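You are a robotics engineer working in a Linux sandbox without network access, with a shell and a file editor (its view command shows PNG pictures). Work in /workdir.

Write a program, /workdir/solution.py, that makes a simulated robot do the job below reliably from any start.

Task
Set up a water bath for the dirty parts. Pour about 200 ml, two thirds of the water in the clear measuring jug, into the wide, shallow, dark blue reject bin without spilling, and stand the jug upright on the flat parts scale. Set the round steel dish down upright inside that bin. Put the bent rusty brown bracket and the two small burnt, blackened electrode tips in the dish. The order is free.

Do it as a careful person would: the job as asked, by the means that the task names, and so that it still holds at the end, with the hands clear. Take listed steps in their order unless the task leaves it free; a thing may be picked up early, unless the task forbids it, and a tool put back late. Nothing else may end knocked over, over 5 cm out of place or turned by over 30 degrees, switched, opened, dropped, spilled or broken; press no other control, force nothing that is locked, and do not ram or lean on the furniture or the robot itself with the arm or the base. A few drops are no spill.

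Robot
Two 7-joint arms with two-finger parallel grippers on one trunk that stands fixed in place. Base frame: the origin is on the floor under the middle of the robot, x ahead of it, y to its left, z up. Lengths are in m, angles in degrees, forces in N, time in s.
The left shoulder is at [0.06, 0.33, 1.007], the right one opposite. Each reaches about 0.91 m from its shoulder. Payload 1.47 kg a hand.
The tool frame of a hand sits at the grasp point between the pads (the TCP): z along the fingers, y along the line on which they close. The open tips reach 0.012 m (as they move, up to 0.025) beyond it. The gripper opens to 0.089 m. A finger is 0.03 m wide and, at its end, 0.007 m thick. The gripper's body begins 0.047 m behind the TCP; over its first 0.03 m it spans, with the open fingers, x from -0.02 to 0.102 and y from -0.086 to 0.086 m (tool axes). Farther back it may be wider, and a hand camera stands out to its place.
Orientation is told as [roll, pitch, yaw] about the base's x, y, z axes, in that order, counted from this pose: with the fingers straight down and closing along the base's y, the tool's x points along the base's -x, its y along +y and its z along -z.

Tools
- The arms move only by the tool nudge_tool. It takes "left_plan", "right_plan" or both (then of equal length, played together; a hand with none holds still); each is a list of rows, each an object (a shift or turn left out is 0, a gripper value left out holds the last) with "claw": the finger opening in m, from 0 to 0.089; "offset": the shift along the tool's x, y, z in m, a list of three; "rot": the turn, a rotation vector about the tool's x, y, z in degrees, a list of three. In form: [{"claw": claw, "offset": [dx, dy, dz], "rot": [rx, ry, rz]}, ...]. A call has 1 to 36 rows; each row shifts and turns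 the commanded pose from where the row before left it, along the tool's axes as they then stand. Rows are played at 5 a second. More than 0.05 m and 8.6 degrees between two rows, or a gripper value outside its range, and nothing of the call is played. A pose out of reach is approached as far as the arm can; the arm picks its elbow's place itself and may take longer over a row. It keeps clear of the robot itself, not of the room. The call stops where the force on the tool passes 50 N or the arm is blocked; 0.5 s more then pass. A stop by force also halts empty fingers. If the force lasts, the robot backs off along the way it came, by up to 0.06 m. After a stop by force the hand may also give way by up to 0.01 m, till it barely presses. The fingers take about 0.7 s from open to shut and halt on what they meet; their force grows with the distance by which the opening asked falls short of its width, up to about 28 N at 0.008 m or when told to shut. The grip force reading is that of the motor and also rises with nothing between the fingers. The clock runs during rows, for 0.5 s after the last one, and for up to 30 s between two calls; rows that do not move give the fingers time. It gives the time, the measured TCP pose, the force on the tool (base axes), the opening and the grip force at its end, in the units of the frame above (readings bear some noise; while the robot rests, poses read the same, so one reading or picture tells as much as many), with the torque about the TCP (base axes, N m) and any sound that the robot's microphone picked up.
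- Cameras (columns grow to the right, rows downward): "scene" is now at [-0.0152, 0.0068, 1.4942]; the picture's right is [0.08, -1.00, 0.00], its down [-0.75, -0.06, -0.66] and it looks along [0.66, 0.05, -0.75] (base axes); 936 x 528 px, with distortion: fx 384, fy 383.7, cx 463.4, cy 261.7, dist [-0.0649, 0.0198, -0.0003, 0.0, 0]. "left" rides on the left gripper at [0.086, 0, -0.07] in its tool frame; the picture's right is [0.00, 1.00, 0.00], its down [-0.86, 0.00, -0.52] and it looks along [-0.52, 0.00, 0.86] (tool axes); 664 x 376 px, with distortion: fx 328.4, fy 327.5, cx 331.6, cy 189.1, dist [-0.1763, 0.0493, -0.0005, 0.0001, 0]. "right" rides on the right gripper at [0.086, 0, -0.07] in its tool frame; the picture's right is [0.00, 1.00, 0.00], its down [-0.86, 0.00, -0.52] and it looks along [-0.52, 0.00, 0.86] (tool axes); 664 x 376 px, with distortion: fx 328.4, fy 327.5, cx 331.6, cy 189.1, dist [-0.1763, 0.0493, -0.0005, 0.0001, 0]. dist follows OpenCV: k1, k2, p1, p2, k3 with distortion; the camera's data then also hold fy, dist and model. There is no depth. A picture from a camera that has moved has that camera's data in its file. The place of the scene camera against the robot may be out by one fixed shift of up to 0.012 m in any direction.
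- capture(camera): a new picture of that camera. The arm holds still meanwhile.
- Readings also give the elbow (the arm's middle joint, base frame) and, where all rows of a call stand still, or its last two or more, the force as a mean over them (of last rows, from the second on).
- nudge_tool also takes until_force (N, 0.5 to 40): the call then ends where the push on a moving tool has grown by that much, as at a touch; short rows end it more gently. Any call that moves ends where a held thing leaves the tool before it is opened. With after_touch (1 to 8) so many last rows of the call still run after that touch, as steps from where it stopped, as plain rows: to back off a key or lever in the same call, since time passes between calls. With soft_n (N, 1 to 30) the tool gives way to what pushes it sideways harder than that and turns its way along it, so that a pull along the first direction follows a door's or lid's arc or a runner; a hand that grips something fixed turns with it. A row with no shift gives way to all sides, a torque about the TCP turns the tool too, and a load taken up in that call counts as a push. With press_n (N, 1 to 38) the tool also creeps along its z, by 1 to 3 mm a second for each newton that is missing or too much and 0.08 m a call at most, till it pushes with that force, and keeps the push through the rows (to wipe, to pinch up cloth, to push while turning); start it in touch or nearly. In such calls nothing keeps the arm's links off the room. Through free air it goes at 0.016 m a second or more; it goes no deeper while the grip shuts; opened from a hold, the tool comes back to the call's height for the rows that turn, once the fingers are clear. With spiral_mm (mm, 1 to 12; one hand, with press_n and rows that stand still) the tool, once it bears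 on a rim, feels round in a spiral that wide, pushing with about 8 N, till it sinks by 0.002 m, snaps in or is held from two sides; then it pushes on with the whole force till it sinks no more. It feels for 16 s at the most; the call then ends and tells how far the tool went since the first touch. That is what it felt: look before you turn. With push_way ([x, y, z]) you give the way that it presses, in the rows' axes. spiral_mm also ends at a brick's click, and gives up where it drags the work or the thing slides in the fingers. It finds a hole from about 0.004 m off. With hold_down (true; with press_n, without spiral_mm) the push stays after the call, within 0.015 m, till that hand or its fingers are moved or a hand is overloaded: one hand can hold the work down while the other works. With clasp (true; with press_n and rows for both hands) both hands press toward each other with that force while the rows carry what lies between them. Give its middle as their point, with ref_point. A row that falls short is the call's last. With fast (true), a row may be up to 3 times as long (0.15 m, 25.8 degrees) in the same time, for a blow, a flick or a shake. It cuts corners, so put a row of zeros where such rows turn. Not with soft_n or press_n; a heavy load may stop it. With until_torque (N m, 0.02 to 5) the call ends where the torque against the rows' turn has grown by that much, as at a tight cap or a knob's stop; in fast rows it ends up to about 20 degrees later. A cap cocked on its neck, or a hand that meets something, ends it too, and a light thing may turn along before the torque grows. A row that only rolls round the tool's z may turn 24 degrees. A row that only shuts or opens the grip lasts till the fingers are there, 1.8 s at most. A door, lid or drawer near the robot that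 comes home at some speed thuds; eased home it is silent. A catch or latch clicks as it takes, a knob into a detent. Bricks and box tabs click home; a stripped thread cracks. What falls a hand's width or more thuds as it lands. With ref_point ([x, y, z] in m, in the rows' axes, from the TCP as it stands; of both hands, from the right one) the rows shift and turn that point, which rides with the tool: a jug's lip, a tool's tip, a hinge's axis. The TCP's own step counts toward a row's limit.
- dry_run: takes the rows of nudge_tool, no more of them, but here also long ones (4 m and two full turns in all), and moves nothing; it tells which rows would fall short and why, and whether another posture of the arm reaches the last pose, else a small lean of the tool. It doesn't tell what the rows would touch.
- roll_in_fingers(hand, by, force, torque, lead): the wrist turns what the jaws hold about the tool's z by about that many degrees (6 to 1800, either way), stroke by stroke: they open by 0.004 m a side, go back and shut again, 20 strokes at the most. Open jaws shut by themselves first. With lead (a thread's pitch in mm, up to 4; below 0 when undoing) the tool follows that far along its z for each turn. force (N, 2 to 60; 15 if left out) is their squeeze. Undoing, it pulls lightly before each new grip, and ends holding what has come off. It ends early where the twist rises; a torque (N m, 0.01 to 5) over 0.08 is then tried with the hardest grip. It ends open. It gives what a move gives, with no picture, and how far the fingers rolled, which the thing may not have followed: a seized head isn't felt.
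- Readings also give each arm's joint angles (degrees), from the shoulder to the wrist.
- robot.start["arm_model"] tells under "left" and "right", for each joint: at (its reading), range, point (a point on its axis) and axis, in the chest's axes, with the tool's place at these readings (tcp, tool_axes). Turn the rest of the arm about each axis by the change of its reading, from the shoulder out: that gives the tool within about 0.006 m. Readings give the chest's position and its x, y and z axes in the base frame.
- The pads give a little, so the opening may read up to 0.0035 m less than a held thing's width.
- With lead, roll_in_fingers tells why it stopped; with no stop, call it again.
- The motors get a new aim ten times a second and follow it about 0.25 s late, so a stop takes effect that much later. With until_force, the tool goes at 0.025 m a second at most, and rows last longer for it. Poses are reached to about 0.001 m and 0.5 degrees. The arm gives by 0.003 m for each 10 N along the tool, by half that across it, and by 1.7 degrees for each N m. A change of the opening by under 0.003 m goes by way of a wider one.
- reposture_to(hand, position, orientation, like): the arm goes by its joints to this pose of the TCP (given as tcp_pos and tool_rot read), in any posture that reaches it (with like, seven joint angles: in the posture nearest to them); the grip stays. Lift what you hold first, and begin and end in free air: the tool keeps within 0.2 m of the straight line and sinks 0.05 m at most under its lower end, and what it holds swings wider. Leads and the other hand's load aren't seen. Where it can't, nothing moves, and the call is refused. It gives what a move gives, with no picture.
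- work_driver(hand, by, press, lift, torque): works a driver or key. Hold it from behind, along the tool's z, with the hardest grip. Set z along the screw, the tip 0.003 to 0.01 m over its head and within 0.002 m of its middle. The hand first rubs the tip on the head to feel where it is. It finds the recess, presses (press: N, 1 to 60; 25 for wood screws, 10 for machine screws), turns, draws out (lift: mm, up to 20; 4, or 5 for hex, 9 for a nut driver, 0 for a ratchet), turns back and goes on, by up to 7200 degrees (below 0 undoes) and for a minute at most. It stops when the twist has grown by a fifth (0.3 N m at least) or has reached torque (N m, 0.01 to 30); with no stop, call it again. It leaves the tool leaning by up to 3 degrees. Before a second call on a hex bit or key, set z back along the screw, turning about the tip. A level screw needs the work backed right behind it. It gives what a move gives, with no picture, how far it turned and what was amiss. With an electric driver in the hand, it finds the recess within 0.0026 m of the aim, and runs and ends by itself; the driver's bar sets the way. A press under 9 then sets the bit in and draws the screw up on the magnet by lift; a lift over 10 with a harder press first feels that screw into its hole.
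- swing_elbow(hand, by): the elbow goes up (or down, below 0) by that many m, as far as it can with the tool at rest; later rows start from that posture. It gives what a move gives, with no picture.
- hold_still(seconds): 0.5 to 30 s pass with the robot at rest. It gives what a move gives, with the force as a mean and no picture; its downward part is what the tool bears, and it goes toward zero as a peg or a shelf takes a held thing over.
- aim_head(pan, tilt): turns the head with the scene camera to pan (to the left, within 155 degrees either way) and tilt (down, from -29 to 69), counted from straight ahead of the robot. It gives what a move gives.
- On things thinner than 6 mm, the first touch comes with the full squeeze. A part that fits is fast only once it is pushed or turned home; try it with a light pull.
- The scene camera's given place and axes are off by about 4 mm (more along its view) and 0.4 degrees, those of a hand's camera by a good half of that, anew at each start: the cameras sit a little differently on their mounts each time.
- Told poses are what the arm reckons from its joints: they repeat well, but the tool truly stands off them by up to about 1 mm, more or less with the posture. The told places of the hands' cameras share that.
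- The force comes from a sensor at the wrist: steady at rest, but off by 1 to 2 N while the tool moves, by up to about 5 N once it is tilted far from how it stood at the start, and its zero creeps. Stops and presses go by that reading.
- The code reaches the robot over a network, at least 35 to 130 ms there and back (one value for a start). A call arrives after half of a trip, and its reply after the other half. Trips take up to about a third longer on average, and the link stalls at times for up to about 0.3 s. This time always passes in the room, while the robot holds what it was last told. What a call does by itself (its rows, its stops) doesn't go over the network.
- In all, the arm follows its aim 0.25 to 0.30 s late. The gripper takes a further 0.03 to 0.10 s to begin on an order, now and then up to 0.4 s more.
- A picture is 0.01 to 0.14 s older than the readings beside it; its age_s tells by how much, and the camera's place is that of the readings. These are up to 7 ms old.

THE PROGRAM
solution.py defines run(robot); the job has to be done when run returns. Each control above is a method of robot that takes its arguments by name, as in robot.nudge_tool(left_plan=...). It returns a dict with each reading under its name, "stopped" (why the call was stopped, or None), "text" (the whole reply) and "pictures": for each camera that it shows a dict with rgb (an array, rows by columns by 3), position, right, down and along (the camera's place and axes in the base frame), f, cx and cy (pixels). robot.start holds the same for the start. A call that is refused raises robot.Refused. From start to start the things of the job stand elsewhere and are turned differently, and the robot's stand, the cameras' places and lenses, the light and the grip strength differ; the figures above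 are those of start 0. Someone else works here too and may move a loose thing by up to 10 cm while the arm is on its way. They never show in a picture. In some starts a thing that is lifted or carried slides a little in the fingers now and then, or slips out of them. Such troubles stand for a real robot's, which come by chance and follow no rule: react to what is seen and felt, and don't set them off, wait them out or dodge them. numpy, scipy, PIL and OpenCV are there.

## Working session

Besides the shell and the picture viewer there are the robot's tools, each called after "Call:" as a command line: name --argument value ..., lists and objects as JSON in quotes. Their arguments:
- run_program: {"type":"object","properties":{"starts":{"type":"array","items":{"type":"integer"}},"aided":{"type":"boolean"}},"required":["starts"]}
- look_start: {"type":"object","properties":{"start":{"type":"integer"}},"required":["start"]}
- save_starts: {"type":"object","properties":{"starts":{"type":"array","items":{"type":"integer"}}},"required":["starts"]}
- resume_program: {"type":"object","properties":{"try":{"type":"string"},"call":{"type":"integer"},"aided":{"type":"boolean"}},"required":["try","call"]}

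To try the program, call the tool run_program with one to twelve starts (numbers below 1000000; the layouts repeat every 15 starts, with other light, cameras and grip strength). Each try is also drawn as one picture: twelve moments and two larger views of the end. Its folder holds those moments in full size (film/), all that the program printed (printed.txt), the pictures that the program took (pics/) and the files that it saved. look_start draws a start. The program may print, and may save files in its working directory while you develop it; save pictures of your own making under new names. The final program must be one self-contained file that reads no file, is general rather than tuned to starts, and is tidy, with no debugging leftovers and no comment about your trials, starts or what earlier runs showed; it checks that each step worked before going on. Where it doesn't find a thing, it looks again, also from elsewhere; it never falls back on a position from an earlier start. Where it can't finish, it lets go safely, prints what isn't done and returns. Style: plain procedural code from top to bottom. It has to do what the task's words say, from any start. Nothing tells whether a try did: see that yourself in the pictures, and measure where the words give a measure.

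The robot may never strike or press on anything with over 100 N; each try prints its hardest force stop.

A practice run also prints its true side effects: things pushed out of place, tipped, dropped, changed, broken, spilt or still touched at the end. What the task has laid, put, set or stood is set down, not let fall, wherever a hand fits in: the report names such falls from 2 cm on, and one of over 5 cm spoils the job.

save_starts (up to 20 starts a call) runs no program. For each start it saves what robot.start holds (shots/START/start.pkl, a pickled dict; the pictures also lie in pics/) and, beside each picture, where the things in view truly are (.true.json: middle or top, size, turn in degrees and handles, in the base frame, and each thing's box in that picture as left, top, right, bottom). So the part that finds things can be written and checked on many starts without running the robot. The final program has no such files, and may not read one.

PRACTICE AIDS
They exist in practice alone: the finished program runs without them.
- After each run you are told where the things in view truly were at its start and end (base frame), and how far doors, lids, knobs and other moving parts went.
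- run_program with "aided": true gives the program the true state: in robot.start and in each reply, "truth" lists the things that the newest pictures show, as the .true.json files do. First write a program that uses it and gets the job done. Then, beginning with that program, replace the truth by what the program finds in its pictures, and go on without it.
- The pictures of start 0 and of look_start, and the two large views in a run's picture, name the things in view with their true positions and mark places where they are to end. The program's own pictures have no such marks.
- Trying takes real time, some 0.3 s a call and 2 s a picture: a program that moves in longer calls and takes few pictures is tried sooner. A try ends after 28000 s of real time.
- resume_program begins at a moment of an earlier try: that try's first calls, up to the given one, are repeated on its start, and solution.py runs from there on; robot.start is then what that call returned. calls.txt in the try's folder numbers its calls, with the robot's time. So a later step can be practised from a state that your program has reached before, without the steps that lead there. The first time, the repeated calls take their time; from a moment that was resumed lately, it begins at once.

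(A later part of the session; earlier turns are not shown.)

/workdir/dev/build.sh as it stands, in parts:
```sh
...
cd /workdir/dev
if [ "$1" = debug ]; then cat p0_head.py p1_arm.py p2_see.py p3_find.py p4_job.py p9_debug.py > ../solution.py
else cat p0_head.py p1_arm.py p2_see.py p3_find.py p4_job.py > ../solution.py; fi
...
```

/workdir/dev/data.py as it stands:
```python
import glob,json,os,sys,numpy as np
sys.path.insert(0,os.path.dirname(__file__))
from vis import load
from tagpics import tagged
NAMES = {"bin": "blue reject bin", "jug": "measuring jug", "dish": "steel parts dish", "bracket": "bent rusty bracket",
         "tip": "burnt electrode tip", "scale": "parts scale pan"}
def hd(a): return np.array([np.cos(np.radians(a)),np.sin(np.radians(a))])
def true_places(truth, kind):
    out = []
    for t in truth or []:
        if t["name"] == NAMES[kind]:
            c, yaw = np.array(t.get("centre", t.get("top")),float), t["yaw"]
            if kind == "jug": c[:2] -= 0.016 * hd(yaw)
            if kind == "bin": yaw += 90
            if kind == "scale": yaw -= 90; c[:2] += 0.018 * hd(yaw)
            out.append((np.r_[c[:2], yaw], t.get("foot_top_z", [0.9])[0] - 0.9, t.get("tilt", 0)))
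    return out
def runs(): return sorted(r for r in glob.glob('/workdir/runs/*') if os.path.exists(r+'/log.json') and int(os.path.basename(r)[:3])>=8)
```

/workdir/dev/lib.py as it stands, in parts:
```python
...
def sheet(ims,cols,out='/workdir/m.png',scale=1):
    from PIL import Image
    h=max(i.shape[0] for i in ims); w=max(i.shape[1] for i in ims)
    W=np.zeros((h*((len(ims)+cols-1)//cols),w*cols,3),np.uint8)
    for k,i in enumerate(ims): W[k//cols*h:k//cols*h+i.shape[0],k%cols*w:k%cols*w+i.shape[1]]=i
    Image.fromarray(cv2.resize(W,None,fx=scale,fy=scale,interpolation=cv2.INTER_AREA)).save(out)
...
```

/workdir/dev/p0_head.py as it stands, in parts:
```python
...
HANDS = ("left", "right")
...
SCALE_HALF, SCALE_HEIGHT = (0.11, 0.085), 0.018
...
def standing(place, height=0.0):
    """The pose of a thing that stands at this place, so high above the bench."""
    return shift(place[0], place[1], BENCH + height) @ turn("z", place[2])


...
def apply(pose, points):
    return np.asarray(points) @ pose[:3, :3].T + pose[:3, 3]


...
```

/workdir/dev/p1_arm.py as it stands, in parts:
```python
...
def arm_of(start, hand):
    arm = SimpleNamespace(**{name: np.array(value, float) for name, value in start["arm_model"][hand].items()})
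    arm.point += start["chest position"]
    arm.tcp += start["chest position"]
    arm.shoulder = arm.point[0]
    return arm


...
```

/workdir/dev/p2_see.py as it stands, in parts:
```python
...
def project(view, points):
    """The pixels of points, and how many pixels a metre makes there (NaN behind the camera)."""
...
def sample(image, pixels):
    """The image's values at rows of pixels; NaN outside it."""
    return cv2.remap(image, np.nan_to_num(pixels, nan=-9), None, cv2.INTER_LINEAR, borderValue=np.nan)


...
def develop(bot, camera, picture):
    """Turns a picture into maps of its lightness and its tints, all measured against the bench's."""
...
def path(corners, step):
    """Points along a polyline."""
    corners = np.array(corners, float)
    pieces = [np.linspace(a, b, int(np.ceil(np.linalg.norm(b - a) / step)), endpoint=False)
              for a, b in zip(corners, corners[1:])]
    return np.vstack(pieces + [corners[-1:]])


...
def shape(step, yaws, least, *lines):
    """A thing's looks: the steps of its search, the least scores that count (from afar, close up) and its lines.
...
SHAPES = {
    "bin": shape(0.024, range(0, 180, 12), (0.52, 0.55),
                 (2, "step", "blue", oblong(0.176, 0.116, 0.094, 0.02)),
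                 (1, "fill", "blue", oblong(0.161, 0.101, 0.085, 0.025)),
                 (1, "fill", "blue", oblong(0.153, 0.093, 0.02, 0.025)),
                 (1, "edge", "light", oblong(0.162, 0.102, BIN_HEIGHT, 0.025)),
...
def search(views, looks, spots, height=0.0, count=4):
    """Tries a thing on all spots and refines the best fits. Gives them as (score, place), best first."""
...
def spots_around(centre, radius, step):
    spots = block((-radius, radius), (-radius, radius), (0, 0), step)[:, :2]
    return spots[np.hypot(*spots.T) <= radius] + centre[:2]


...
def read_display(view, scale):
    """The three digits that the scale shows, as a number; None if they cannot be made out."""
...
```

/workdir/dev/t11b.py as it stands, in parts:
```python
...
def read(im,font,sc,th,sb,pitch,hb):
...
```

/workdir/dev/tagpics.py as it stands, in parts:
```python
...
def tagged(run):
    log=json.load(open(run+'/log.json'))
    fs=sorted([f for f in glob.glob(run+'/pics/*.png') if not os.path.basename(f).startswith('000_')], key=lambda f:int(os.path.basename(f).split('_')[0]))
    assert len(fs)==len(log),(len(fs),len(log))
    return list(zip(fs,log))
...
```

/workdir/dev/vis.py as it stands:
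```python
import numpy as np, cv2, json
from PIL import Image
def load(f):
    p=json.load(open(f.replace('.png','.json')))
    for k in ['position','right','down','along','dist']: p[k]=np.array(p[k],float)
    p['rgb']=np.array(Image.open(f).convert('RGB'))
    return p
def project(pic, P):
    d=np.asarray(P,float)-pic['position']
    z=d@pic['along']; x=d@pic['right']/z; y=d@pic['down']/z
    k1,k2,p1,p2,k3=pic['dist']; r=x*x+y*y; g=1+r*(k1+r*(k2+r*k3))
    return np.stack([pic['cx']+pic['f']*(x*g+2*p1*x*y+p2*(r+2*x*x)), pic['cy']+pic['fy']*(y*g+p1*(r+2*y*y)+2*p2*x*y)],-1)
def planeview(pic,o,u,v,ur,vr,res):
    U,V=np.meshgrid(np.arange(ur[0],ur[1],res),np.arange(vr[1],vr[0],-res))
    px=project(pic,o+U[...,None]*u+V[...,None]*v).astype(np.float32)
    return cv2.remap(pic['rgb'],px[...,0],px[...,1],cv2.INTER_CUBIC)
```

```bash
cd /workdir/dev; cat p4_job.py; cat p9_debug.py; cat lib.py ed.py pick.py
```

```text
# ---------------------------------------------------------------- the water

def is_poured(bot):
    return bot.water <= LEFT_ML + SPARE_ML


def rim_grip(radius, height, slope, around, side, lean):
    """The tool's pose, in a vessel's frame, for pinching its wall."""
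    return turn("z", around) @ shift(radius, 0, height) @ turn("y", slope) @ turn("z", 90 * side) @ pointing(lean)


def tipping(spot, skew, tilts):
    """The jug's poses at these tilts as it pours over a spot in the bin, turned by skew from square to the wall."""
    outs, heights = (np.interp(tilts, TIPPING[0], values) for values in TIPPING[1:])
    return [spot @ shift(out, 0, height) @ turn("z", skew) @ turn("y", -tilt) @ shift(JUG_LIP, 0, -JUG_HEIGHT)
            for tilt, out, height in zip(tilts, outs, heights)]


def pouring_ways(bot, hand, start):
    """The ways to take the jug from its pose to beside the bin and tip it there, as (cost, spot, skew, carry)."""
    ways = []
    for (x, y, wall), skew in product(POUR_SPOTS, range(-45, 46, 15)):
        spot = standing(bot.things["bin"].place) @ shift(x, y) @ turn("z", wall)
        poses = tipping(spot, skew, np.linspace(0, POUR_TILT, 9))
        cost = (skew / 60) ** 2 + 2 * apart(start[:, 3], poses[0][:, 3]) + danger(bot, "jug", poses, outline("jug"))
        short = wrap(place_of(poses[0])[2] - place_of(start)[2])
        for yaw in (yaw for yaw in (short, short - 360 * np.sign(short)) if abs(yaw) < 240 and cost < 8):
            carrying, plan = plan_carry(bot, hand, "jug", start, poses[0], yaw, outline("jug"))
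            ways += [(cost + carrying + abs(yaw) / 300, spot, skew, plan)] if plan else []
    return ways


def plan_pour(bot, hand, ways, grip, angles):
    """Picks one of the ways that suits the arm. Gives the cost and (spot, skew, carry, joint angles beside the bin)."""
    def reach(spot, skew):
        return max(stretch(bot.arms[hand], pose @ grip) for pose in tipping(spot, skew, (0, POUR_TILT)))

    def finish(spot, skew, plan):
        ready, carrying = follow(bot, hand, [pose @ grip for pose in plan[0][::2]], angles)
        if ready is None:
            return np.inf, None
        poses = [pose @ grip for pose in tipping(spot, skew, np.linspace(0, POUR_TILT, 6))]
        cost = max(carrying, follow(bot, hand, poses, ready)[1]) + danger(bot, "jug", poses, hand_points(0.01))
        return cost, (spot, skew, plan, ready)

    return cheapest([(cost + reach(*way[:2]), *way) for cost, *way in ways], finish, 25)


def plan_stand(bot, hand, start, grip, angles):
    """Picks the way the jug faces on the scale. Gives the cost and (its pose there, the carry to just above it)."""
    middle, options = apply(standing(bot.things["scale"].place), SCALE_PAN), []
    for yaw in range(-220, 221, 20):
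        goal = standing((*middle[:2], place_of(start)[2] + yaw), SCALE_HEIGHT)
        options.append((abs(yaw) / 300 + stretch(bot.arms[hand], goal @ grip), goal, yaw))

    def finish(goal, yaw):
        cost, plan = plan_carry(bot, hand, "jug", start, shift(z=0.035) @ goal, yaw, outline("jug"))
        return cost + follow(bot, hand, [pose @ grip for pose in plan[0][::2] + [goal]], angles)[1], (goal, plan)

    return cheapest(options, finish, 10)


def plan_jug_grip(bot, hand):
    """Picks a pinch on the jug's rim for what is left to do. After pouring, the scale may be left to a new grip."""
    jug, fingers = bot.things["jug"], hand_points(JUG_OPENING)
    base = standing(jug.place, jug.height)
    ways, options = [] if is_poured(bot) else pouring_ways(bot, hand, base), []
    for around, side, lean in product((-90, -70, -50, 50, 70, 90), (-1, 1), (-15, 0, 15, 30)):
        grip = rim_grip(JUG_RIM - 0.003, JUG_HEIGHT - (0.026 if lean < 20 else 0.02), 4, around, side, lean)
        room = clearance(obstacles(bot, "jug"), apply(base @ grip, fingers))
        options.append((abs(lean) / 100 + 0.5 * (side * around > 0) + crowding(room, 0.02) + shunned(bot, base @ grip)
                        + stretch(bot.arms[hand], shift(z=HOVER) @ base @ grip), grip))

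    def finish(grip):
        angles, taking = follow(bot, hand, approach(bot, hand, base @ grip))
        if angles is None:
            return np.inf, None
        if is_poured(bot):
            return taking + plan_stand(bot, hand, base, grip, angles)[0], grip
        pouring, plan = plan_pour(bot, hand, ways, grip, angles)
        if plan is None:
            return np.inf, None
        spot, skew, _, ready = plan
        return taking + pouring + min(REGRIP_COST, plan_stand(bot, hand, *tipping(spot, skew, [0]), grip, ready)[0]), grip

    return cheapest(options, finish, 48)


def carry_jug(bot, poses, free):
    """Carries the upright jug, then looks whether it has slid down in the fingers. Gives that picture."""
    load = bot.load
    carry(bot, [pose @ load.grip for pose in poses], free, 0.1)
    view, drops = look(bot, load.hand), np.arange(0, 0.05, 0.002)
    scores = match([view], jug_shape(bot.water), np.array([shift(z=-drop) @ held_pose(bot) for drop in drops]), 0.003)
    drop = drops[np.argmax(scores - 2 * drops)]
    if drop > 0.011:
        load.grip, load.trail = shift(z=drop) @ load.grip, [shift(z=drop) @ pose for pose in load.trail]
        raise Trouble("the jug has slid in the fingers")
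    return view


def pour(bot, hand):
    """Takes the jug to beside the bin and tips it until a third of the water is left."""
    def tip(first, last, spin):
        poses = tipping(spot, skew, np.linspace(first, last, int(abs(last - first) / 5) + 2)[1:])
        move_freely(bot, hand, [pose @ bot.load.grip for pose in poses], speed=0.1, spin=spin)

    plan = plan_pour(bot, hand, pouring_ways(bot, hand, held_pose(bot)), bot.load.grip, joints(bot, hand))
    spot, skew, way, _ = chosen(plan, "pour into the bin")
    carry_jug(bot, *way)
    check_bin(bot)
    check_hold(bot)
    mark, steepest = len(bot.load.trail), POUR_TILT + max(0, bot.pours - 1)
    tip(0, BRIM_TILT, 15)
    tip(BRIM_TILT, steepest, 4)
    bot.now = bot.robot.hold_still(seconds=4)
    bot.water, bot.pours = LEFT_ML, bot.pours + 1
    tip(steepest, 0, 15)
    del bot.load.trail[mark:]


def stand_jug(bot, hand):
    scale = bot.things["scale"]
    for _ in range(4):
        goal, way = chosen(plan_stand(bot, hand, held_pose(bot), bot.load.grip, joints(bot, hand)), "reach the scale")
        before = scale.place
        if not refind(bot, "scale", [carry_jug(bot, *way)], lenience=0.05):
            raise Trouble("the scale is out of sight")
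        if unlike(standing(before), standing(scale.place)) < 0.018:
            return set_down(bot, goal @ bot.load.grip)
    raise Trouble("the scale does not stay in one place")


def serve_jug(bot):
    """Pours, unless that is done, and stands the jug on the scale, or back on the bench if it takes a new grip."""
    for name in ("scale", "bin", "jug"):
        hand = locate(bot, name, "scale", "bin", "jug")
    find_handle(bot, hand)
    plans = {hand: plan_jug_grip(bot, hand) for hand in HANDS}
    hand, idle = sorted(HANDS, key=lambda hand: plans[hand][0])
    park(bot, idle)
    grasp(bot, hand, "jug", chosen(plans[hand], "take the jug"), JUG_OPENING, (0.002, 0.012))
    check_bin(bot)
    move_freely(bot, hand, [shift(z=0.015) @ tool_pose(bot, hand)], speed=0.03)
    if not is_poured(bot):
        pour(bot, hand)
        if plan_stand(bot, hand, held_pose(bot), bot.load.grip, joints(bot, hand))[0] > REGRIP_COST:
            return let_go(bot)
    stand_jug(bot, hand)


def jug_is_served(bot):
    """Looks whether the jug stands in the middle of the scale, and reads from the scale how much is left in it."""
    jug, scale = bot.things.get("jug"), bot.things.get("scale")
    if not jug or not scale or jug.on != "scale":
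        return False
    hand, seen = take_hand(bot, scale.place), False
    for side in (0, 40, -40):
        view = view_from(bot, hand, apply(standing(scale.place), [0.02, 0, 0]), 0.04, 0.3, 15, side)
        if refind(bot, "scale", [view], lenience=0.05):
            water = (read_display(view, scale) or 0) - JUG_GRAMS
            bot.water = water if 0 < water <= FULL_ML + SPARE_ML else bot.water
            seen |= refind(bot, "jug", [view], lenience=0.05)
            if seen and bot.water == water:
                break
    centred = apart(jug.place, apply(standing(scale.place), SCALE_PAN)) < 0.03
    return seen and centred and is_poured(bot)


# ---------------------------------------------------------------- the parts

def part_hold(width, floor, lean):
    """The tool's pose on a part of this width at the origin, with the finger tips so high above the ground."""
    sin, cos, reach = np.sin(np.radians(lean)), np.cos(np.radians(lean)), finger_reach(width)
    return shift((0.008 + 0.01 * cos - reach) * sin, 0, floor + reach * cos + 0.015 * sin) @ pointing(lean)


def plan_part_grip(bot, hand, name):
    """Picks a hold on a part with which the arm also reaches the dish. Gives the cost and (grip, opening)."""
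    part, dish, arm = bot.things[name], bot.things["dish"], bot.arms[hand]
    outward = bearing(part.place[:2] - arm.shoulder[:2])
    over_dish = standing((*dish.place[:2], bearing(dish.place[:2] - arm.shoulder[:2])), dish.height + 0.075)
    if part.kind == "tip":
        ways = [(outward + yaw, PART_SIZE["tip"][0], 0.003, 0) for yaw in range(-120, 121, 15)]
    else:
        ways = [(part.place[2] + yaw, PART_SIZE["bracket"][1], 0.003, 0) for yaw in (0, 180)]
        ways += [(part.place[2] + yaw, BRACKET_HAT, 0.009, 0.6) for yaw in (-90, 90)]
    options = []
    for (yaw, width, floor, dislike), lean, spare in product(ways, (0, 10, 20, 30, 40, 45, 50, 55), (0.028, 0.014)):
        hold = part_hold(width, floor, lean)
        pose = standing((*part.place[:2], yaw), part.height) @ hold
        points = apply(pose, hand_points(width + spare))
        room = clearance(obstacles(bot, name), points)
        cost = (dislike + (lean / 45) ** 2 + (wrap(yaw - outward) / 150) ** 2 + 0.5 * (spare < 0.02)
                + crowding(room, 0.012) + clutter(bot, np.vstack([points, points + (0, 0, 0.05)])) + shunned(bot, pose)
                + stretch(arm, shift(z=0.04) @ pose) + min(6, stretch(arm, over_dish @ hold)))
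        options.append((cost, pose, width + spare))

    def finish(pose, opening):
        cost = follow(bot, hand, approach(bot, hand, pose) + [lifted(bot, hand, pose, 0.16)])[1]
        return cost, (np.linalg.inv(standing(part.place, part.height)) @ pose, opening)

    return cheapest(options, finish)


def plan_lay(bot, hand):
    """Picks a free spot in the dish. Gives the cost and (the tool's pose there, the carry to above it).

    The bracket goes a little to one side, and the tips go side by side next to it."""
    dish, kind, facing = bot.things["dish"], KINDS[bot.load.name], bearing(held_pose(bot)[:3, 0])
    part = apply(np.linalg.inv(bot.load.grip), outline(kind))
    points = np.vstack([part, hand_points(finger_gap(bot, hand) + RELEASE[kind])])
    if kind == "bracket":
        spots = np.vstack([(0, 0, 0), ring(0.015, 0, 24)])
        dislike = 1.5 * (np.hypot(*spots[:, :2].T) < 0.006)
    else:
        spots = np.vstack([ring(0.016, 0, 12), ring(0.03, 0, 24), ring(0.036, 0, 30), ring(0.042, 0, 36)])
        along = spots[:, :2] @ heading(bot.things.get("bracket", dish).place[2])
        first = not any(thing.kind == "tip" and thing.on == "dish" for thing in obstacles(bot))
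        dislike = first * 2.5 * np.maximum(0, 1 - np.abs(along) / 0.022)
    near = [thing for thing in obstacles(bot) if apart(thing.place, dish.place) < 0.35]
    options = []
    for yaw, tilt in product(range(-180, 181, 15), (0, -10, 10, -20, 20)):
        pose = turn("z", facing + yaw) @ bot.load.grip @ turn("y", tilt)
        middle, lowest = apply(pose, part).mean(0), apply(pose, points)[:, 2].min()
        pose = shift(*(dish.place[:2] - middle[:2]), BENCH + dish.height + DISH_FLOOR - lowest) @ pose
        cost = abs(yaw) / 400 + (tilt / (12 if kind == "bracket" else 24)) ** 2 + stretch(bot.arms[hand], pose)
        if cost < 12:
            costs = dislike + crowding(clearance(near, apply(pose, points) + spots[:, None]), 0.01)
            pose = shift(*spots[costs.argmin()]) @ pose
            options.append((cost + costs.min() + shunned(bot, pose), pose, yaw))

    def finish(pose, yaw):
        carrying, way = plan_carry(bot, hand, bot.load.name, tool_pose(bot, hand), shift(z=0.06) @ pose, yaw, points)
        return carrying + follow(bot, hand, way[0][::2] + [pose], joints(bot, hand))[1], (pose, way)

    return cheapest(options, finish, 30)


def lay_part(bot, name):
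    hand = locate(bot, name, "dish")
    part, dish = bot.things[name], bot.things["dish"]
    if part.on == "dish":
        return
    for other in set(PARTS) & set(bot.things) - {name}:
        if bot.things[other].on != "dish" and apart(bot.things[other].place, part.place) < 0.1:
            if not refind(bot, other, bot.views[-1:]):
                del bot.things[other]
    grip, opening = chosen(plan_part_grip(bot, hand, name), f"take the {name}")
    grasp(bot, hand, name, grip, opening, (0.012, 0.026) if part.kind == "tip" else (0.015, 0.06))
    for _ in range(4):
        goal, way = chosen(plan_lay(bot, hand), "reach into the dish")
        carry(bot, *way, 0.15)
        before = dish.place
        if not refind(bot, "dish", [look(bot, hand)], lenience=0.05):
            raise Trouble("the dish is out of sight")
        if apart(before, dish.place) < 0.012:
            return set_down(bot, shift(*(dish.place - before)[:2]) @ goal)
    raise Trouble("the dish does not stay in one place")


def part_is_laid(bot, name):
    """Looks into the dish, from other sides too if the part should be there but does not show."""
    hand = locate(bot, "dish", name)
    part, dish = bot.things.get(name), bot.things["dish"]
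    if not part or part.on != "dish":
        return False
    for side in (0, 60, -60):
        view = view_from(bot, hand, dish.place, 0.02, 0.25, 10, side) if side else bot.views[-1]
        if refind(bot, name, [view], 0.02) or refind(bot, name, [view], 0.11):
            return part.on == "dish"
    del bot.things[name]
    return False


# ---------------------------------------------------------------- the dish

def plan_dish_down(bot, hand, start, grip, angles):
    """Picks the dish's place in the bin. Gives the cost and (the tool's pose there, the path to above it)."""
    tub, fingers = bot.things["bin"], hand_points(finger_gap(bot, hand) + RELEASE["dish"] if bot.load else 0.022)
    height = max(0, BENCH + DISH_CARRY - start[2, 3])
    rising = [lifted(bot, hand, start @ grip, part) for part in (min(0.06, height), height)]
    options = []
    for along, yaw in product((-0.05, -0.025, 0, 0.025, 0.05), range(-200, 201, 10)):
        goal = standing((*apply(standing(tub.place), [along, 0, 0])[:2], bearing(start[:3, 0]) + yaw), BIN_FLOOR)
        above = shift(z=DISH_CARRY - BIN_FLOOR) @ goal
        options.append((100 * along ** 2 + abs(yaw) / 400 + crowding(clearance([tub], apply(goal @ grip, fingers)), 0.02)
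                        + stretch(bot.arms[hand], above @ grip) + shunned(bot, goal @ grip), goal @ grip, above, yaw))

    def finish(goal, above, yaw):
        path = rising + [pose @ grip for pose in swept(rising[-1] @ np.linalg.inv(grip), above, yaw)]
        return follow(bot, hand, path + [goal], angles)[1], (goal, path)

    return cheapest(options, finish, 12)


def plan_dish_grip(bot, hand):
    """Picks a pinch on the dish's rim with which the hand also fits into the bin."""
    dish, fingers = bot.things["dish"], hand_points(DISH_OPENING)
    base = standing(dish.place, dish.height)
    options = []
    for around, side, lean in product(range(0, 360, 15), (-1, 1), (0, 15, 30)):
        grip = rim_grip(DISH_RIM - 0.003, DISH_HEIGHT - (0.004 if lean < 20 else 0), 20, around, side, lean)
        points = apply(base @ grip, fingers)
        options.append((lean / 60 + crowding(clearance(obstacles(bot, "dish"), points), 0.012)
                        + clutter(bot, points) / 2 + shunned(bot, base @ grip)
                        + stretch(bot.arms[hand], lifted(bot, hand, base @ grip, DISH_CARRY)), grip))

    def finish(grip):
        angles, taking = follow(bot, hand, approach(bot, hand, base @ grip))
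        if angles is None:
            return np.inf, None
        return taking + plan_dish_down(bot, hand, base, grip, angles)[0], grip

    return cheapest(options, finish, 40)


def place_dish(bot):
    for name in ("bin", "dish"):
        hand = locate(bot, name, "bin", "dish")
    if bot.things["dish"].on == "bin":
        return
    grasp(bot, hand, "dish", chosen(plan_dish_grip(bot, hand), "take the dish"), DISH_OPENING, (0.001, 0.012), 0.04)
    move_freely(bot, hand, [shift(z=0.015) @ tool_pose(bot, hand)], speed=0.03)
    goal, path = chosen(plan_dish_down(bot, hand, held_pose(bot), bot.load.grip, joints(bot, hand)), "reach into the bin")
    move_freely(bot, hand, path, speed=0.12, spin=30)
    check_bin(bot)
    set_down(bot, goal)


def dish_is_placed(bot):
    if "dish" in bot.things and bot.things["dish"].on == "bin":
        locate(bot, "dish")
    return "dish" in bot.things and bot.things["dish"].on == "bin"


# ---------------------------------------------------------------- the job

def achieve(bot, check, act, *names):
    """Looks and acts in turn until the check passes. After trouble, what is held is first put back."""
    for tries_left in range(TRIES, -1, -1):
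        try:
            if check(bot, *names):
                return True
            if tries_left:
                act(bot, *names)
        except (Trouble, bot.robot.Refused) as trouble:
            print(f"Trouble: {trouble}.")
            let_go(bot)
            if isinstance(trouble, Missing):
                break
    return False


def run(robot):
    bot = SimpleNamespace(robot=robot, now=robot.start, arms={hand: arm_of(robot.start, hand) for hand in HANDS},
                          views=[], casts={camera: [] for camera in ("scene", *HANDS)},
                          unseen=np.ones(SPACE.shape[:3], bool), clutter=np.zeros(SPACE.shape[:3], bool),
                          things={}, tried=[], doubts=[], load=None, water=FULL_ML, pours=0)
    steps = {"pour the water and stand the jug on the scale": (jug_is_served, serve_jug),
             **{f"put the {name} in the dish": (part_is_laid, lay_part, name) for name in PARTS},
             "set the dish in the bin": (dish_is_placed, place_dish)}
    achieve(bot, lambda bot: bot.things, survey)
    for step in steps.values():
        achieve(bot, *step)
    undone = [aim for aim, step in steps.items() if not achieve(bot, *step)]
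    undone += [f"take the {hand} hand away" for hand in HANDS if not achieve(bot, is_parked, park, hand)]
    print("Not done: " + "; ".join(undone) + "." if undone else "The water bath is set up.")


# ---------------------------------------------------------------- DEBUG TAIL (development only)
import json, time, traceback, sys as _sys
_NAMES = {"bin": "blue reject bin", "jug": "measuring jug", "dish": "steel parts dish", "bracket": "bent rusty bracket",
          "tip": "burnt electrode tip", "scale": "parts scale pan"}
_LOG, _S = [], SimpleNamespace(bot=None, truth=None, fits=None)
np.set_printoptions(precision=3, suppress=True, linewidth=200)
def _true(truth, kind):
    out = []
    for t in truth or []:
        if t["name"] == _NAMES[kind]:
            c, yaw = np.array(t.get("centre", t.get("top")), float), t["yaw"]
            if kind == "jug": c[:2] -= 0.016 * heading(yaw)
            if kind == "bin": yaw += 90
            if kind == "scale": yaw -= 90; c[:2] += 0.018 * heading(yaw)
            out.append((np.r_[c[:2], yaw], t.get("foot_top_z", [0.9])[0] - 0.9, t.get("tilt", 0)))
    return out
def _t(*a):
    with open("trace.txt", "a") as f: print(f"{_S.bot.now['clock']:6.1f}", *a, file=f)
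def _err(kind, place):
    c = _true(_S.truth, kind)
    if not c: return ""
    p = min(c, key=lambda p: apart(p[0], place))
    y = f" yaw {wrap(place[2] - p[0][2], 180 if kind in ('bin', 'bracket') else 360):.0f}" if kind not in ("tip", "dish") else ""
    return f"err {1000 * apart(p[0], place):.0f}mm{y}" + (f" TILT {p[2]}" if p[2] > 4 else "")
def look(bot, camera):
    _S.bot = bot
    r = bot.robot.capture(camera=camera)
    _S.truth = r.get("truth")
    tag = _sys._getframe(1).f_code.co_name + "<" + _sys._getframe(2).f_code.co_name
    _LOG.append(dict(camera=camera, tag=tag, truth=r.get("truth"), water=bot.water, load=bot.load.name if bot.load else None, grip=bot.load.grip.tolist() if bot.load else None,
                     now={k: v for k, v in bot.now.items() if k.startswith(HANDS) or k == "clock"}))
    json.dump(_LOG, open("log.json", "w"))
    view = develop(bot, camera, r["pictures"][camera]); carve(bot, view)
    bot.views = bot.views[:3] + bot.views[3:][-40:] + [view]
    _t(f"look #{len(_LOG) - 1} {camera} {tag}")
    return bot.views[-1]
def _wrap(name, after):
    inner = globals()[name]
    def outer(*a, **k):
        t = time.process_time()
        r = inner(*a, **k)
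        after(r, time.process_time() - t, *a, **k)
        return r
    outer.__name__ = name
    globals()[name] = outer
_wrap("search", lambda r, t, *a, **k: setattr(_S, "fits", r))
_wrap("doubted", lambda r, t, *a, **k: setattr(_S, "fits", r))
def _refind(r, t, bot, name, views, *a, **k):
    th = bot.things[name]
    _t(f"   refind {name} {r} {th.place} on {th.on} {_err(th.kind, th.place)} | " + " ".join(f"{s:.2f}@{1000 * apart(p, th.place):.0f}" for s, p in _S.fits[:4]), f"{t:.1f}s")
_wrap("refind", _refind)
_wrap("survey", lambda r, t, bot: [_t(f"   survey {n} {th.place}", f"{t:.1f}s") for n, th in bot.things.items()])
_wrap("find_handle", lambda r, t, bot, hand: _t("   handle", bot.things["jug"].place, _err("jug", bot.things["jug"].place)))
_wrap("read_display", lambda r, t, *a: _t("   DISPLAY", r))
_wrap("chosen", lambda r, t, plan, aim: aim == "get a close view" or _t(f"   plan {aim}: cost {plan[0]:.2f}"))
def _state(bot, hand):
    T = tool_pose(bot, hand)
    return f"tcp {T[:3, 3]} z {T[:3, 2].round(2)} gap {finger_gap(bot, hand)} F {bot.now[hand + '_ft_force']} q {np.round(joints(bot, hand)).astype(int).tolist()}"
_wrap("grasp", lambda r, t, bot, hand, name, *a: _t(f"   GRASPED {name}", _state(bot, hand)))
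def _move(r, t, bot, hand, poses, **k):
    _S.bot = bot
    if not r or k.get("touch"): _t(f"   move {(bot.now['stopped'] or '').split(': ')[-1][:45]} off {(tool_pose(bot, hand)[:3, 3] - poses[-1][:3, 3]).round(4)}", _state(bot, hand))
_wrap("move", _move)
_wrap("swing", lambda r, t, bot, hand, pose, angles, *a: unlike(tool_pose(bot, hand), pose) < 0.01 or _t("   SWING off", bot.now["stopped"], _state(bot, hand)))
def _lay(r, t, bot, hand):
    if r[1]:
        kind = KINDS[bot.load.name]
        pts = np.vstack([apply(np.linalg.inv(bot.load.grip), outline(kind)), hand_points(finger_gap(bot, hand) + RELEASE[kind])])
        _t(f"   lay free {r[1][1][1]} room {clearance(obstacles(bot), apply(r[1][0], pts)):.4f} carry {apply(r[1][1][0][1], pts)[:, 2].min() - BENCH:.3f} tilt {np.degrees(np.arccos(min(1, (r[1][0] @ np.linalg.inv(bot.load.grip))[2, 2]))):.0f} {t:.1f}s")
_wrap("plan_lay", _lay)
_carry_jug = carry_jug
def carry_jug(bot, poses, free):
    _t(f"   carry jug free {free} height {poses[1][2, 3] - BENCH:.3f} to {place_of(poses[-1])}")
    return _carry_jug(bot, poses, free)
_wrap("plan_part_grip", lambda r, t, bot, hand, name: r[1] and _t(f"   grip opening {r[1][1]:.3f} clutter {clutter(bot, apply(standing(bot.things[name].place, bot.things[name].height) @ r[1][0], hand_points(r[1][1]))):.2f} {t:.1f}s"))
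_wrap("achieve", lambda r, t, bot, check, act, *n: _t(f"== {act.__name__} {n} {r}"))
_wrap("set_fingers", lambda r, t, bot, hand, gap: gap or _t("   shut", finger_gap(bot, hand)))
_let_go = let_go
def let_go(bot):
    _t("!! TROUBLE", repr(_sys.exc_info()[1])[:300])
    _let_go(bot)
_run = run
def run(robot):
    try: _run(robot)
    except Exception: print(traceback.format_exc()[-1200:])
    print("clock", _S.bot.now["clock"], "pictures", len(_LOG), "water", _S.bot.water)
import sys,pickle,time; sys.path.insert(0,'/workdir/dev')
from data import *
from collections import defaultdict
for _p in ('p0_head','p1_arm','p2_see'): exec(compile(open(f'/workdir/dev/{_p}.py').read(),_p,'exec'))
np.set_printoptions(precision=3,suppress=True,linewidth=200)
def replay(run):
    n=int(run.split('start')[-1])%15
    st=pickle.load(open(f'/workdir/shots/{n}/start.pkl','rb'))
    bot=SimpleNamespace(now=None,load=None,things={},views=[],casts=defaultdict(list),arms={h:arm_of(st,h) for h in HANDS})
    for f,l in tagged(run):
        bot.now=l['now']; p=load(f); v=develop(bot,l['camera'],p); v.rgb=p['rgb']; v.file=f; bot.views.append(v)
        yield bot,v,l
def draw(v,looks,pose,im=None,col=(255,0,0)):
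    im=v.rgb.copy() if im is None else im
    for w,s,c,P in looks.lines:
        for u in project(v,apply(pose,P))[0]:
            if np.isfinite(u).all() and abs(u).max()<5000: cv2.circle(im,tuple(int(round(float(x))) for x in u),1,col,-1)
    return im
def sheet(ims,cols,out='/workdir/m.png',scale=1):
    from PIL import Image
    h=max(i.shape[0] for i in ims); w=max(i.shape[1] for i in ims)
    W=np.zeros((h*((len(ims)+cols-1)//cols),w*cols,3),np.uint8)
    for k,i in enumerate(ims): W[k//cols*h:k//cols*h+i.shape[0],k%cols*w:k%cols*w+i.shape[1]]=i
    Image.fromarray(cv2.resize(W,None,fx=scale,fy=scale,interpolation=cv2.INTER_AREA)).save(out)
def cached():
    for v in pickle.load(open('/tmp/views.pkl','rb')):
        for n in('light','red','blue'): setattr(v,n,getattr(v,n).astype(np.float32))
        yield v
def share_seen(v,looks,pose):
    P=np.vstack([l[3] for l in looks.lines]); im=v.light.copy(); im[v.hidden]=np.nan
    return np.isfinite(sample(im,project(v,apply(pose,P)[None])[0])).mean()
def edit(p, *pairs):
    s=open(p).read()
    for old,new in pairs:
        if isinstance(old,tuple): old=s[s.index(old[0]):(s.index(old[1],s.index(old[0])) if old[1] else len(s))]
        assert s.count(old)==1,(p,old,s.count(old))
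        s=s.replace(old,new)
    open(p,'w').write(s)
import sys,glob
from tagpics import tagged
from PIL import Image
import numpy as np
ims=[]
cols=int(sys.argv[1]); sc=float(sys.argv[2])
for a in sys.argv[3:]:
    run,ks=a.split(':'); T=tagged(glob.glob('/workdir/runs/'+run)[0])
    for k in ks.split(','):
        im=Image.open(T[int(k)][0]).convert('RGB'); ims.append(im.resize((int(664*sc),int(376*sc))))
w,h=ims[0].size
W=Image.new('RGB',(w*cols,h*((len(ims)+cols-1)//cols)))
for k,i in enumerate(ims): W.paste(i,(k%cols*w,k//cols*h))
W.save('/workdir/m.png')
```

```bash
cd /workdir; grep -n -B3 DISPLAY runs/021_start61/trace.txt | cut -c1-180; cat dev/disp.py | head -60; cat dev/tagpics.py; cat dev/data.py | head -40; ls runs | awk -F_ '{print $1}' | uniq -c
```

```text
39- 111.0    move the force on the tool changed by as much as w off [ 0.001 -0.001  0.013] tcp [0.752 0.076 1.048] z [ 0.45 -0.23 -0.87] gap 0.0077 F [-0.1, -0.4, -2.2] q [13, 32, 
40- 118.7 look #13 left view_from<jug_is_served
41- 118.7    refind scale True [ 0.796  0.137 44.25 ] on bench err 1mm yaw -1 | 0.70@0 0.30@31 0.25@85 0.23@50 0.1s
42: 118.7    DISPLAY 262
--
130- 327.3 == place_dish () True
131- 332.2 look #34 left view_from<jug_is_served
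132- 332.2    refind scale True [ 0.796  0.137 44.25 ] on bench err 0mm yaw -1 | 0.69@0 0.31@32 0.25@85 0.23@48 0.1s
133: 332.2    DISPLAY 282
import sys,glob,json,numpy as np,cv2
sys.path.insert(0,'dev')
from vis import *; from tagpics import tagged
from PIL import Image
ims=[]
for run in sys.argv[1:]:
    T=tagged(run)
    k=max(i for i,(f,l) in enumerate(T) if l['tag']=='jug over scale')
    f,l=T[k+1]
    s=[t for t in l['truth'] if t['name']=='parts scale pan'][0]
    yaw=np.radians(s['yaw']-90); u=np.array([np.cos(yaw),np.sin(yaw),0]); v=np.array([-u[1],u[0],0])
    c=np.array(s.get('centre',s.get('top')),float); c[2]=0.918
    im=planeview(load(f),c,v,-u,(-0.09,0.09),(-0.135,0.1),0.0006).copy()
    cv2.putText(im,run[-8:],(3,14),0,0.5,(255,0,0),1)
    ims.append(im)
Image.fromarray(np.hstack(ims)).save('m.png')
import json,glob,sys,os
def tagged(run):
    log=json.load(open(run+'/log.json'))
    fs=sorted([f for f in glob.glob(run+'/pics/*.png') if not os.path.basename(f).startswith('000_')], key=lambda f:int(os.path.basename(f).split('_')[0]))
    assert len(fs)==len(log),(len(fs),len(log))
    return list(zip(fs,log))
if __name__=='__main__':
    for f,l in tagged(sys.argv[1]):
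        if any(l['tag'].startswith(t) for t in sys.argv[2:]): print(f)
import glob,json,os,sys,numpy as np
sys.path.insert(0,os.path.dirname(__file__))
from vis import load
from tagpics import tagged
NAMES = {"bin": "blue reject bin", "jug": "measuring jug", "dish": "steel parts dish", "bracket": "bent rusty bracket",
         "tip": "burnt electrode tip", "scale": "parts scale pan"}
def hd(a): return np.array([np.cos(np.radians(a)),np.sin(np.radians(a))])
def true_places(truth, kind):
    out = []
    for t in truth or []:
        if t["name"] == NAMES[kind]:
            c, yaw = np.array(t.get("centre", t.get("top")),float), t["yaw"]
            if kind == "jug": c[:2] -= 0.016 * hd(yaw)
            if kind == "bin": yaw += 90
            if kind == "scale": yaw -= 90; c[:2] += 0.018 * hd(yaw)
            out.append((np.r_[c[:2], yaw], t.get("foot_top_z", [0.9])[0] - 0.9, t.get("tilt", 0)))
    return out
def runs(): return sorted(r for r in glob.glob('/workdir/runs/*') if os.path.exists(r+'/log.json') and int(os.path.basename(r)[:3])>=8)
      1 002
      1 003
      1 004
      1 005
      1 006
      1 007
      1 008
      1 009
      6 010
      2 011
      8 012
      8 013
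      8 014
      1 015
      8 016
      1 017
      1 018
      2 019
      6 020
     12 021
```

```bash
cd /workdir/dev; cat > t14.py <<'E'
from lib import *
exec(open('p3_find.py').read()) if False else None
out=[]
for run in runs():
    if int(os.path.basename(run)[:3])<10: continue
    T=tagged(run)
    ks=[k for k,(f,l) in enumerate(T) if 'jug_is_served' in l['tag']]
    if not ks: continue
    n=int(run.split('start')[-1])%15
    st=pickle.load(open(f'/workdir/shots/{n}/start.pkl','rb'))
    for k in ks:
        f,l=T[k]
        bot=SimpleNamespace(now=l['now'],load=None,things={},views=[],casts=defaultdict(list),arms={h:arm_of(st,h) for h in HANDS})
        p=load(f); v=develop(bot,l['camera'],p); v.rgb=p['rgb']
        tp=true_places(l['truth'],'scale')
        if not tp: continue
        pl=search([v],SHAPES['scale'],spots_around(tp[0][0],0.03,0.016),0,2)[0][1]
        x, y = np.mgrid[0.073:0.101:0.0005, -0.032:0.032:0.0005]
        pixels = project(v, apply(standing(pl), np.dstack([x, y, np.full_like(x, SCALE_HEIGHT)])))[0]
        out.append(dict(run=os.path.basename(run),k=k,rgb=sample(np.float32(v.rgb),pixels),img=sample(np.float32(v.light+v.red),pixels),light=sample(np.float32(v.light),pixels),read=read_display(v,SimpleNamespace(place=pl)),place=pl,file=f))
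pickle.dump(out,open('/tmp/disp.pkl','wb'))
ims=[]
for i,o in enumerate(out):
    im=np.uint8(np.nan_to_num(o['rgb'])); im=np.vstack([im,np.zeros((16,im.shape[1],3),np.uint8)])
    cv2.putText(im,f"{i} {o['run'][1:3]}/{o['run'][9:]} {o['read']}",(1,68),0,0.42,(255,255,0),1); ims.append(im)
sheet(ims,11)
print(len(out))
E
python t14.py
```

```text
97
```

View /workdir/m.png

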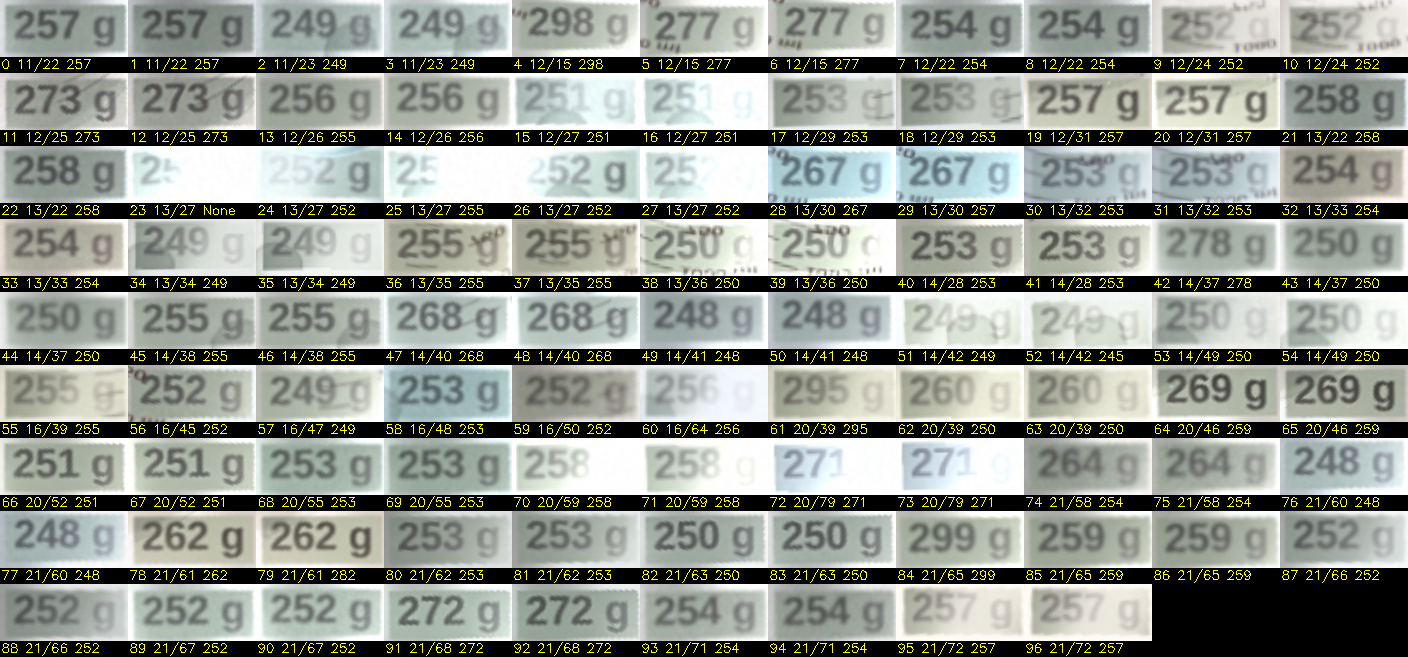

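```bash
cd /workdir/dev; cat > t15.py <<'E'
import pickle,numpy as np,cv2
from PIL import Image, ImageDraw, ImageFont
from itertools import product
D=pickle.load(open('/tmp/disp.pkl','rb'))
lab=[o['read'] for o in D]
for k,v in {13:256,23:252,25:252,29:267,52:249,62:260,63:260,64:269,65:269,74:264,75:264,79:262}.items(): lab[k]=v
def sharpened(image, blur): return cv2.GaussianBlur(image, (0, 0), blur) - cv2.GaussianBlur(image, (0, 0), 4)
def evaluate(glyphs,blur=2,show=False,key='img'):
    T=[sharpened(np.float32(g),blur)[21:54,22:44] for g in glyphs]
    bad=[];marg=[];sc=[]
    for k,(o,l) in enumerate(zip(D,lab)):
        disp=sharpened(np.nan_to_num(o[key]),0.5)
        fits=np.array([cv2.matchTemplate(disp,t,cv2.TM_CCOEFF_NORMED) for t in T])
        cells = np.array([fits[:, :, left:left + 30].reshape(10, -1) for left in (0, 23, 46)])
        best = cells[:, :, cells.max(1).sum(0).argmax()]
        r=int(best.argmax(1) @ (100, 10, 1)); d=[int(c) for c in str(l)]
        if k in (23,25): continue
        m=[best[i,d[i]]-np.delete(best[i],d[i]).max() for i in range(3)]
        marg.append(m); sc.append(best[:2].max(1).min())
        if r!=l: bad.append((k,l,r))
    marg=np.array(marg)
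    return bad,np.round(np.percentile(marg[:,1],[0,5,50]),3),np.round(np.percentile(sc,[0,5,50]),2)
def pil(size,sw):
    G=[]
    for d in "0123456789":
        g=Image.new("L",(66,74),255); ImageDraw.Draw(g).text((33,37),d,0,ImageFont.load_default(size),anchor="mm",stroke_width=sw); G.append(np.array(g))
    return G
if __name__=='__main__':
    print(cv2.__version__)
    for size,sw,blur in product((36,37,38,39,40),(0,1,2),(1.5,2,2.5)):
        b,m,s=evaluate(pil(size,sw),blur); print(size,sw,blur,len(b),m,s)
    Image.fromarray(np.hstack(pil(38,1))).save('/workdir/m.png')
E
python t15.py; fc-list 2>/dev/null | head; find / -name "*.ttf" 2>/dev/null | head
```

```text
4.12.0
36 0 1.5 3 [-0.002  0.018  0.174] [0.6  0.68 0.8 ]
36 0 2 3 [-0.     0.017  0.187] [0.62 0.71 0.84]
36 0 2.5 3 [-0.008  0.013  0.199] [0.63 0.72 0.86]
36 1 1.5 15 [-0.034 -0.013  0.175] [0.63 0.74 0.83]
36 1 2 15 [-0.045 -0.016  0.184] [0.64 0.75 0.85]
36 1 2.5 16 [-0.058 -0.024  0.191] [0.63 0.75 0.85]
36 2 1.5 19 [-0.075 -0.041  0.152] [0.61 0.72 0.8 ]
36 2 2 18 [-0.086 -0.047  0.152] [0.61 0.73 0.81]
36 2 2.5 18 [-0.1   -0.059  0.146] [0.6  0.73 0.81]
37 0 1.5 3 [-0.006  0.021  0.161] [0.59 0.69 0.79]
37 0 2 2 [0.003 0.024 0.174] [0.62 0.72 0.83]
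37 0 2.5 2 [0.001 0.018 0.185] [0.62 0.72 0.84]
37 1 1.5 12 [-0.032 -0.014  0.157] [0.62 0.74 0.82]
37 1 2 11 [-0.043 -0.016  0.165] [0.63 0.75 0.83]
37 1 2.5 13 [-0.058 -0.023  0.174] [0.63 0.74 0.84]
37 2 1.5 17 [-0.067 -0.032  0.124] [0.59 0.69 0.77]
37 2 2 17 [-0.081 -0.042  0.127] [0.6  0.7  0.78]
37 2 2.5 19 [-0.098 -0.056  0.123] [0.59 0.7  0.78]
38 0 1.5 4 [-0.023  0.022  0.188] [0.66 0.73 0.84]
38 0 2 4 [-0.027  0.026  0.195] [0.72 0.77 0.88]
38 0 2.5 4 [-0.032  0.026  0.201] [0.72 0.78 0.89]
38 1 1.5 8 [-0.058 -0.007  0.183] [0.71 0.77 0.86]
38 1 2 10 [-0.062 -0.006  0.186] [0.73 0.78 0.88]
38 1 2.5 9 [-0.068 -0.007  0.192] [0.73 0.8  0.89]
38 2 1.5 18 [-0.105 -0.053  0.17 ] [0.69 0.74 0.81]
38 2 2 18 [-0.107 -0.045  0.171] [0.7  0.76 0.83]
38 2 2.5 18 [-0.114 -0.051  0.175] [0.71 0.76 0.84]
39 0 1.5 3 [-0.013  0.022  0.172] [0.64 0.71 0.82]
39 0 2 1 [0.    0.035 0.181] [0.67 0.75 0.85]
39 0 2.5 3 [-0.004  0.032  0.19 ] [0.69 0.76 0.87]
39 1 1.5 7 [-0.026  0.006  0.165] [0.68 0.75 0.83]
39 1 2 6 [-0.032  0.007  0.171] [0.7  0.77 0.85]
39 1 2.5 8 [-0.041  0.003  0.18 ] [0.71 0.78 0.86]
39 2 1.5 15 [-0.069 -0.025  0.152] [0.65 0.71 0.78]
39 2 2 16 [-0.077 -0.031  0.159] [0.67 0.72 0.8 ]
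39 2 2.5 16 [-0.089 -0.04   0.167] [0.68 0.73 0.81]
40 0 1.5 11 [-0.048 -0.02   0.193] [0.63 0.67 0.78]
40 0 2 9 [-0.062 -0.013  0.206] [0.65 0.7  0.82]
40 0 2.5 8 [-0.049 -0.004  0.21 ] [0.66 0.72 0.85]
40 1 1.5 12 [-0.091 -0.035  0.183] [0.66 0.68 0.8 ]
40 1 2 15 [-0.073 -0.03   0.188] [0.67 0.7  0.82]
40 1 2.5 16 [-0.078 -0.028  0.192] [0.67 0.72 0.84]
40 2 1.5 19 [-0.105 -0.053  0.154] [0.59 0.64 0.74]
40 2 2 19 [-0.11  -0.055  0.161] [0.62 0.66 0.76]
40 2 2.5 19 [-0.117 -0.057  0.163] [0.64 0.68 0.78]
```

```bash
cd /workdir/dev; cat > t15b.py <<'E'
from t15 import *
import PIL; print(PIL.__version__)
def big(size,sw,sx=1):
    G=[]
    for d in "0123456789":
        g=Image.new("L",(264,296),255); ImageDraw.Draw(g).text((132,148),d,0,ImageFont.load_default(size),anchor="mm",stroke_width=sw)
        a=np.array(g); M=np.float32([[sx,0,132*(1-sx)],[0,1,0]]); a=cv2.warpAffine(a,M,(264,296),borderValue=255)
        G.append(cv2.resize(a,(66,74),interpolation=cv2.INTER_AREA))
    return G
R=[]
for size,sw,sx,blur in product((148,152,156,160),(0,1,2,3),(0.9,0.95,1,1.05),(1.5,2)):
    b,m,s=evaluate(big(size,sw,sx),blur); R.append((m[0],size,sw,sx,blur,b,m,s))
for r in sorted(R,key=lambda r:-r[0])[:12]: print(r[1:])
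print(evaluate(pil(39,0),2)); print(evaluate(pil(39,0),2,key='light'))
E
python t15b.py
```

```text
12.3.0
(156, 0, 0.9, 1.5, [(27, 252, 257), (62, 260, 250)], array([-0.001,  0.035,  0.18 ]), array([0.68, 0.72, 0.84]))
(156, 0, 0.9, 2, [(27, 252, 257), (62, 260, 250)], array([-0.005,  0.037,  0.19 ]), array([0.71, 0.77, 0.88]))
(148, 0, 0.9, 1.5, [(13, 256, 255), (27, 252, 257), (62, 260, 250), (63, 260, 280)], array([-0.007,  0.016,  0.179]), array([0.63, 0.7 , 0.82]))
(148, 0, 0.9, 2, [(13, 256, 255), (27, 252, 257), (62, 260, 250), (63, 260, 280)], array([-0.01 ,  0.018,  0.191]), array([0.66, 0.73, 0.86]))
(156, 1, 0.9, 1.5, [(27, 252, 257), (62, 260, 250), (63, 260, 280)], array([-0.01 ,  0.028,  0.179]), array([0.7 , 0.74, 0.85]))
(156, 1, 0.9, 2, [(27, 252, 257), (62, 260, 250)], array([-0.014,  0.03 ,  0.185]), array([0.72, 0.78, 0.88]))
(152, 0, 0.9, 1.5, [(27, 252, 257), (62, 260, 250), (79, 262, 252)], array([-0.018,  0.02 ,  0.185]), array([0.64, 0.71, 0.83]))
(156, 2, 0.9, 1.5, [(27, 252, 257), (62, 260, 250), (63, 260, 280)], array([-0.018,  0.023,  0.177]), array([0.71, 0.75, 0.86]))
(148, 0, 0.95, 1.5, [(13, 256, 255), (27, 252, 257), (62, 260, 250), (63, 260, 250), (65, 269, 259), (75, 264, 284), (79, 262, 252)], array([-0.023,  0.002,  0.189]), array([0.63, 0.71, 0.83]))
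(152, 0, 0.9, 2, [(27, 252, 257), (62, 260, 250), (79, 262, 252)], array([-0.023,  0.021,  0.194]), array([0.68, 0.75, 0.87]))
(156, 2, 0.9, 2, [(27, 252, 257), (62, 260, 250), (63, 260, 280)], array([-0.023,  0.023,  0.187]), array([0.72, 0.78, 0.88]))
(148, 1, 0.9, 1.5, [(13, 256, 255), (27, 252, 257), (62, 260, 250), (63, 260, 250), (65, 269, 259), (75, 264, 284), (79, 262, 252)], array([-0.026,  0.008,  0.179]), array([0.65, 0.71, 0.83]))
([(52, 249, 245)], array([0.   , 0.035, 0.181]), array([0.67, 0.75, 0.85]))
([(52, 249, 245)], array([0.005, 0.037, 0.178]), array([0.7 , 0.77, 0.85]))
```

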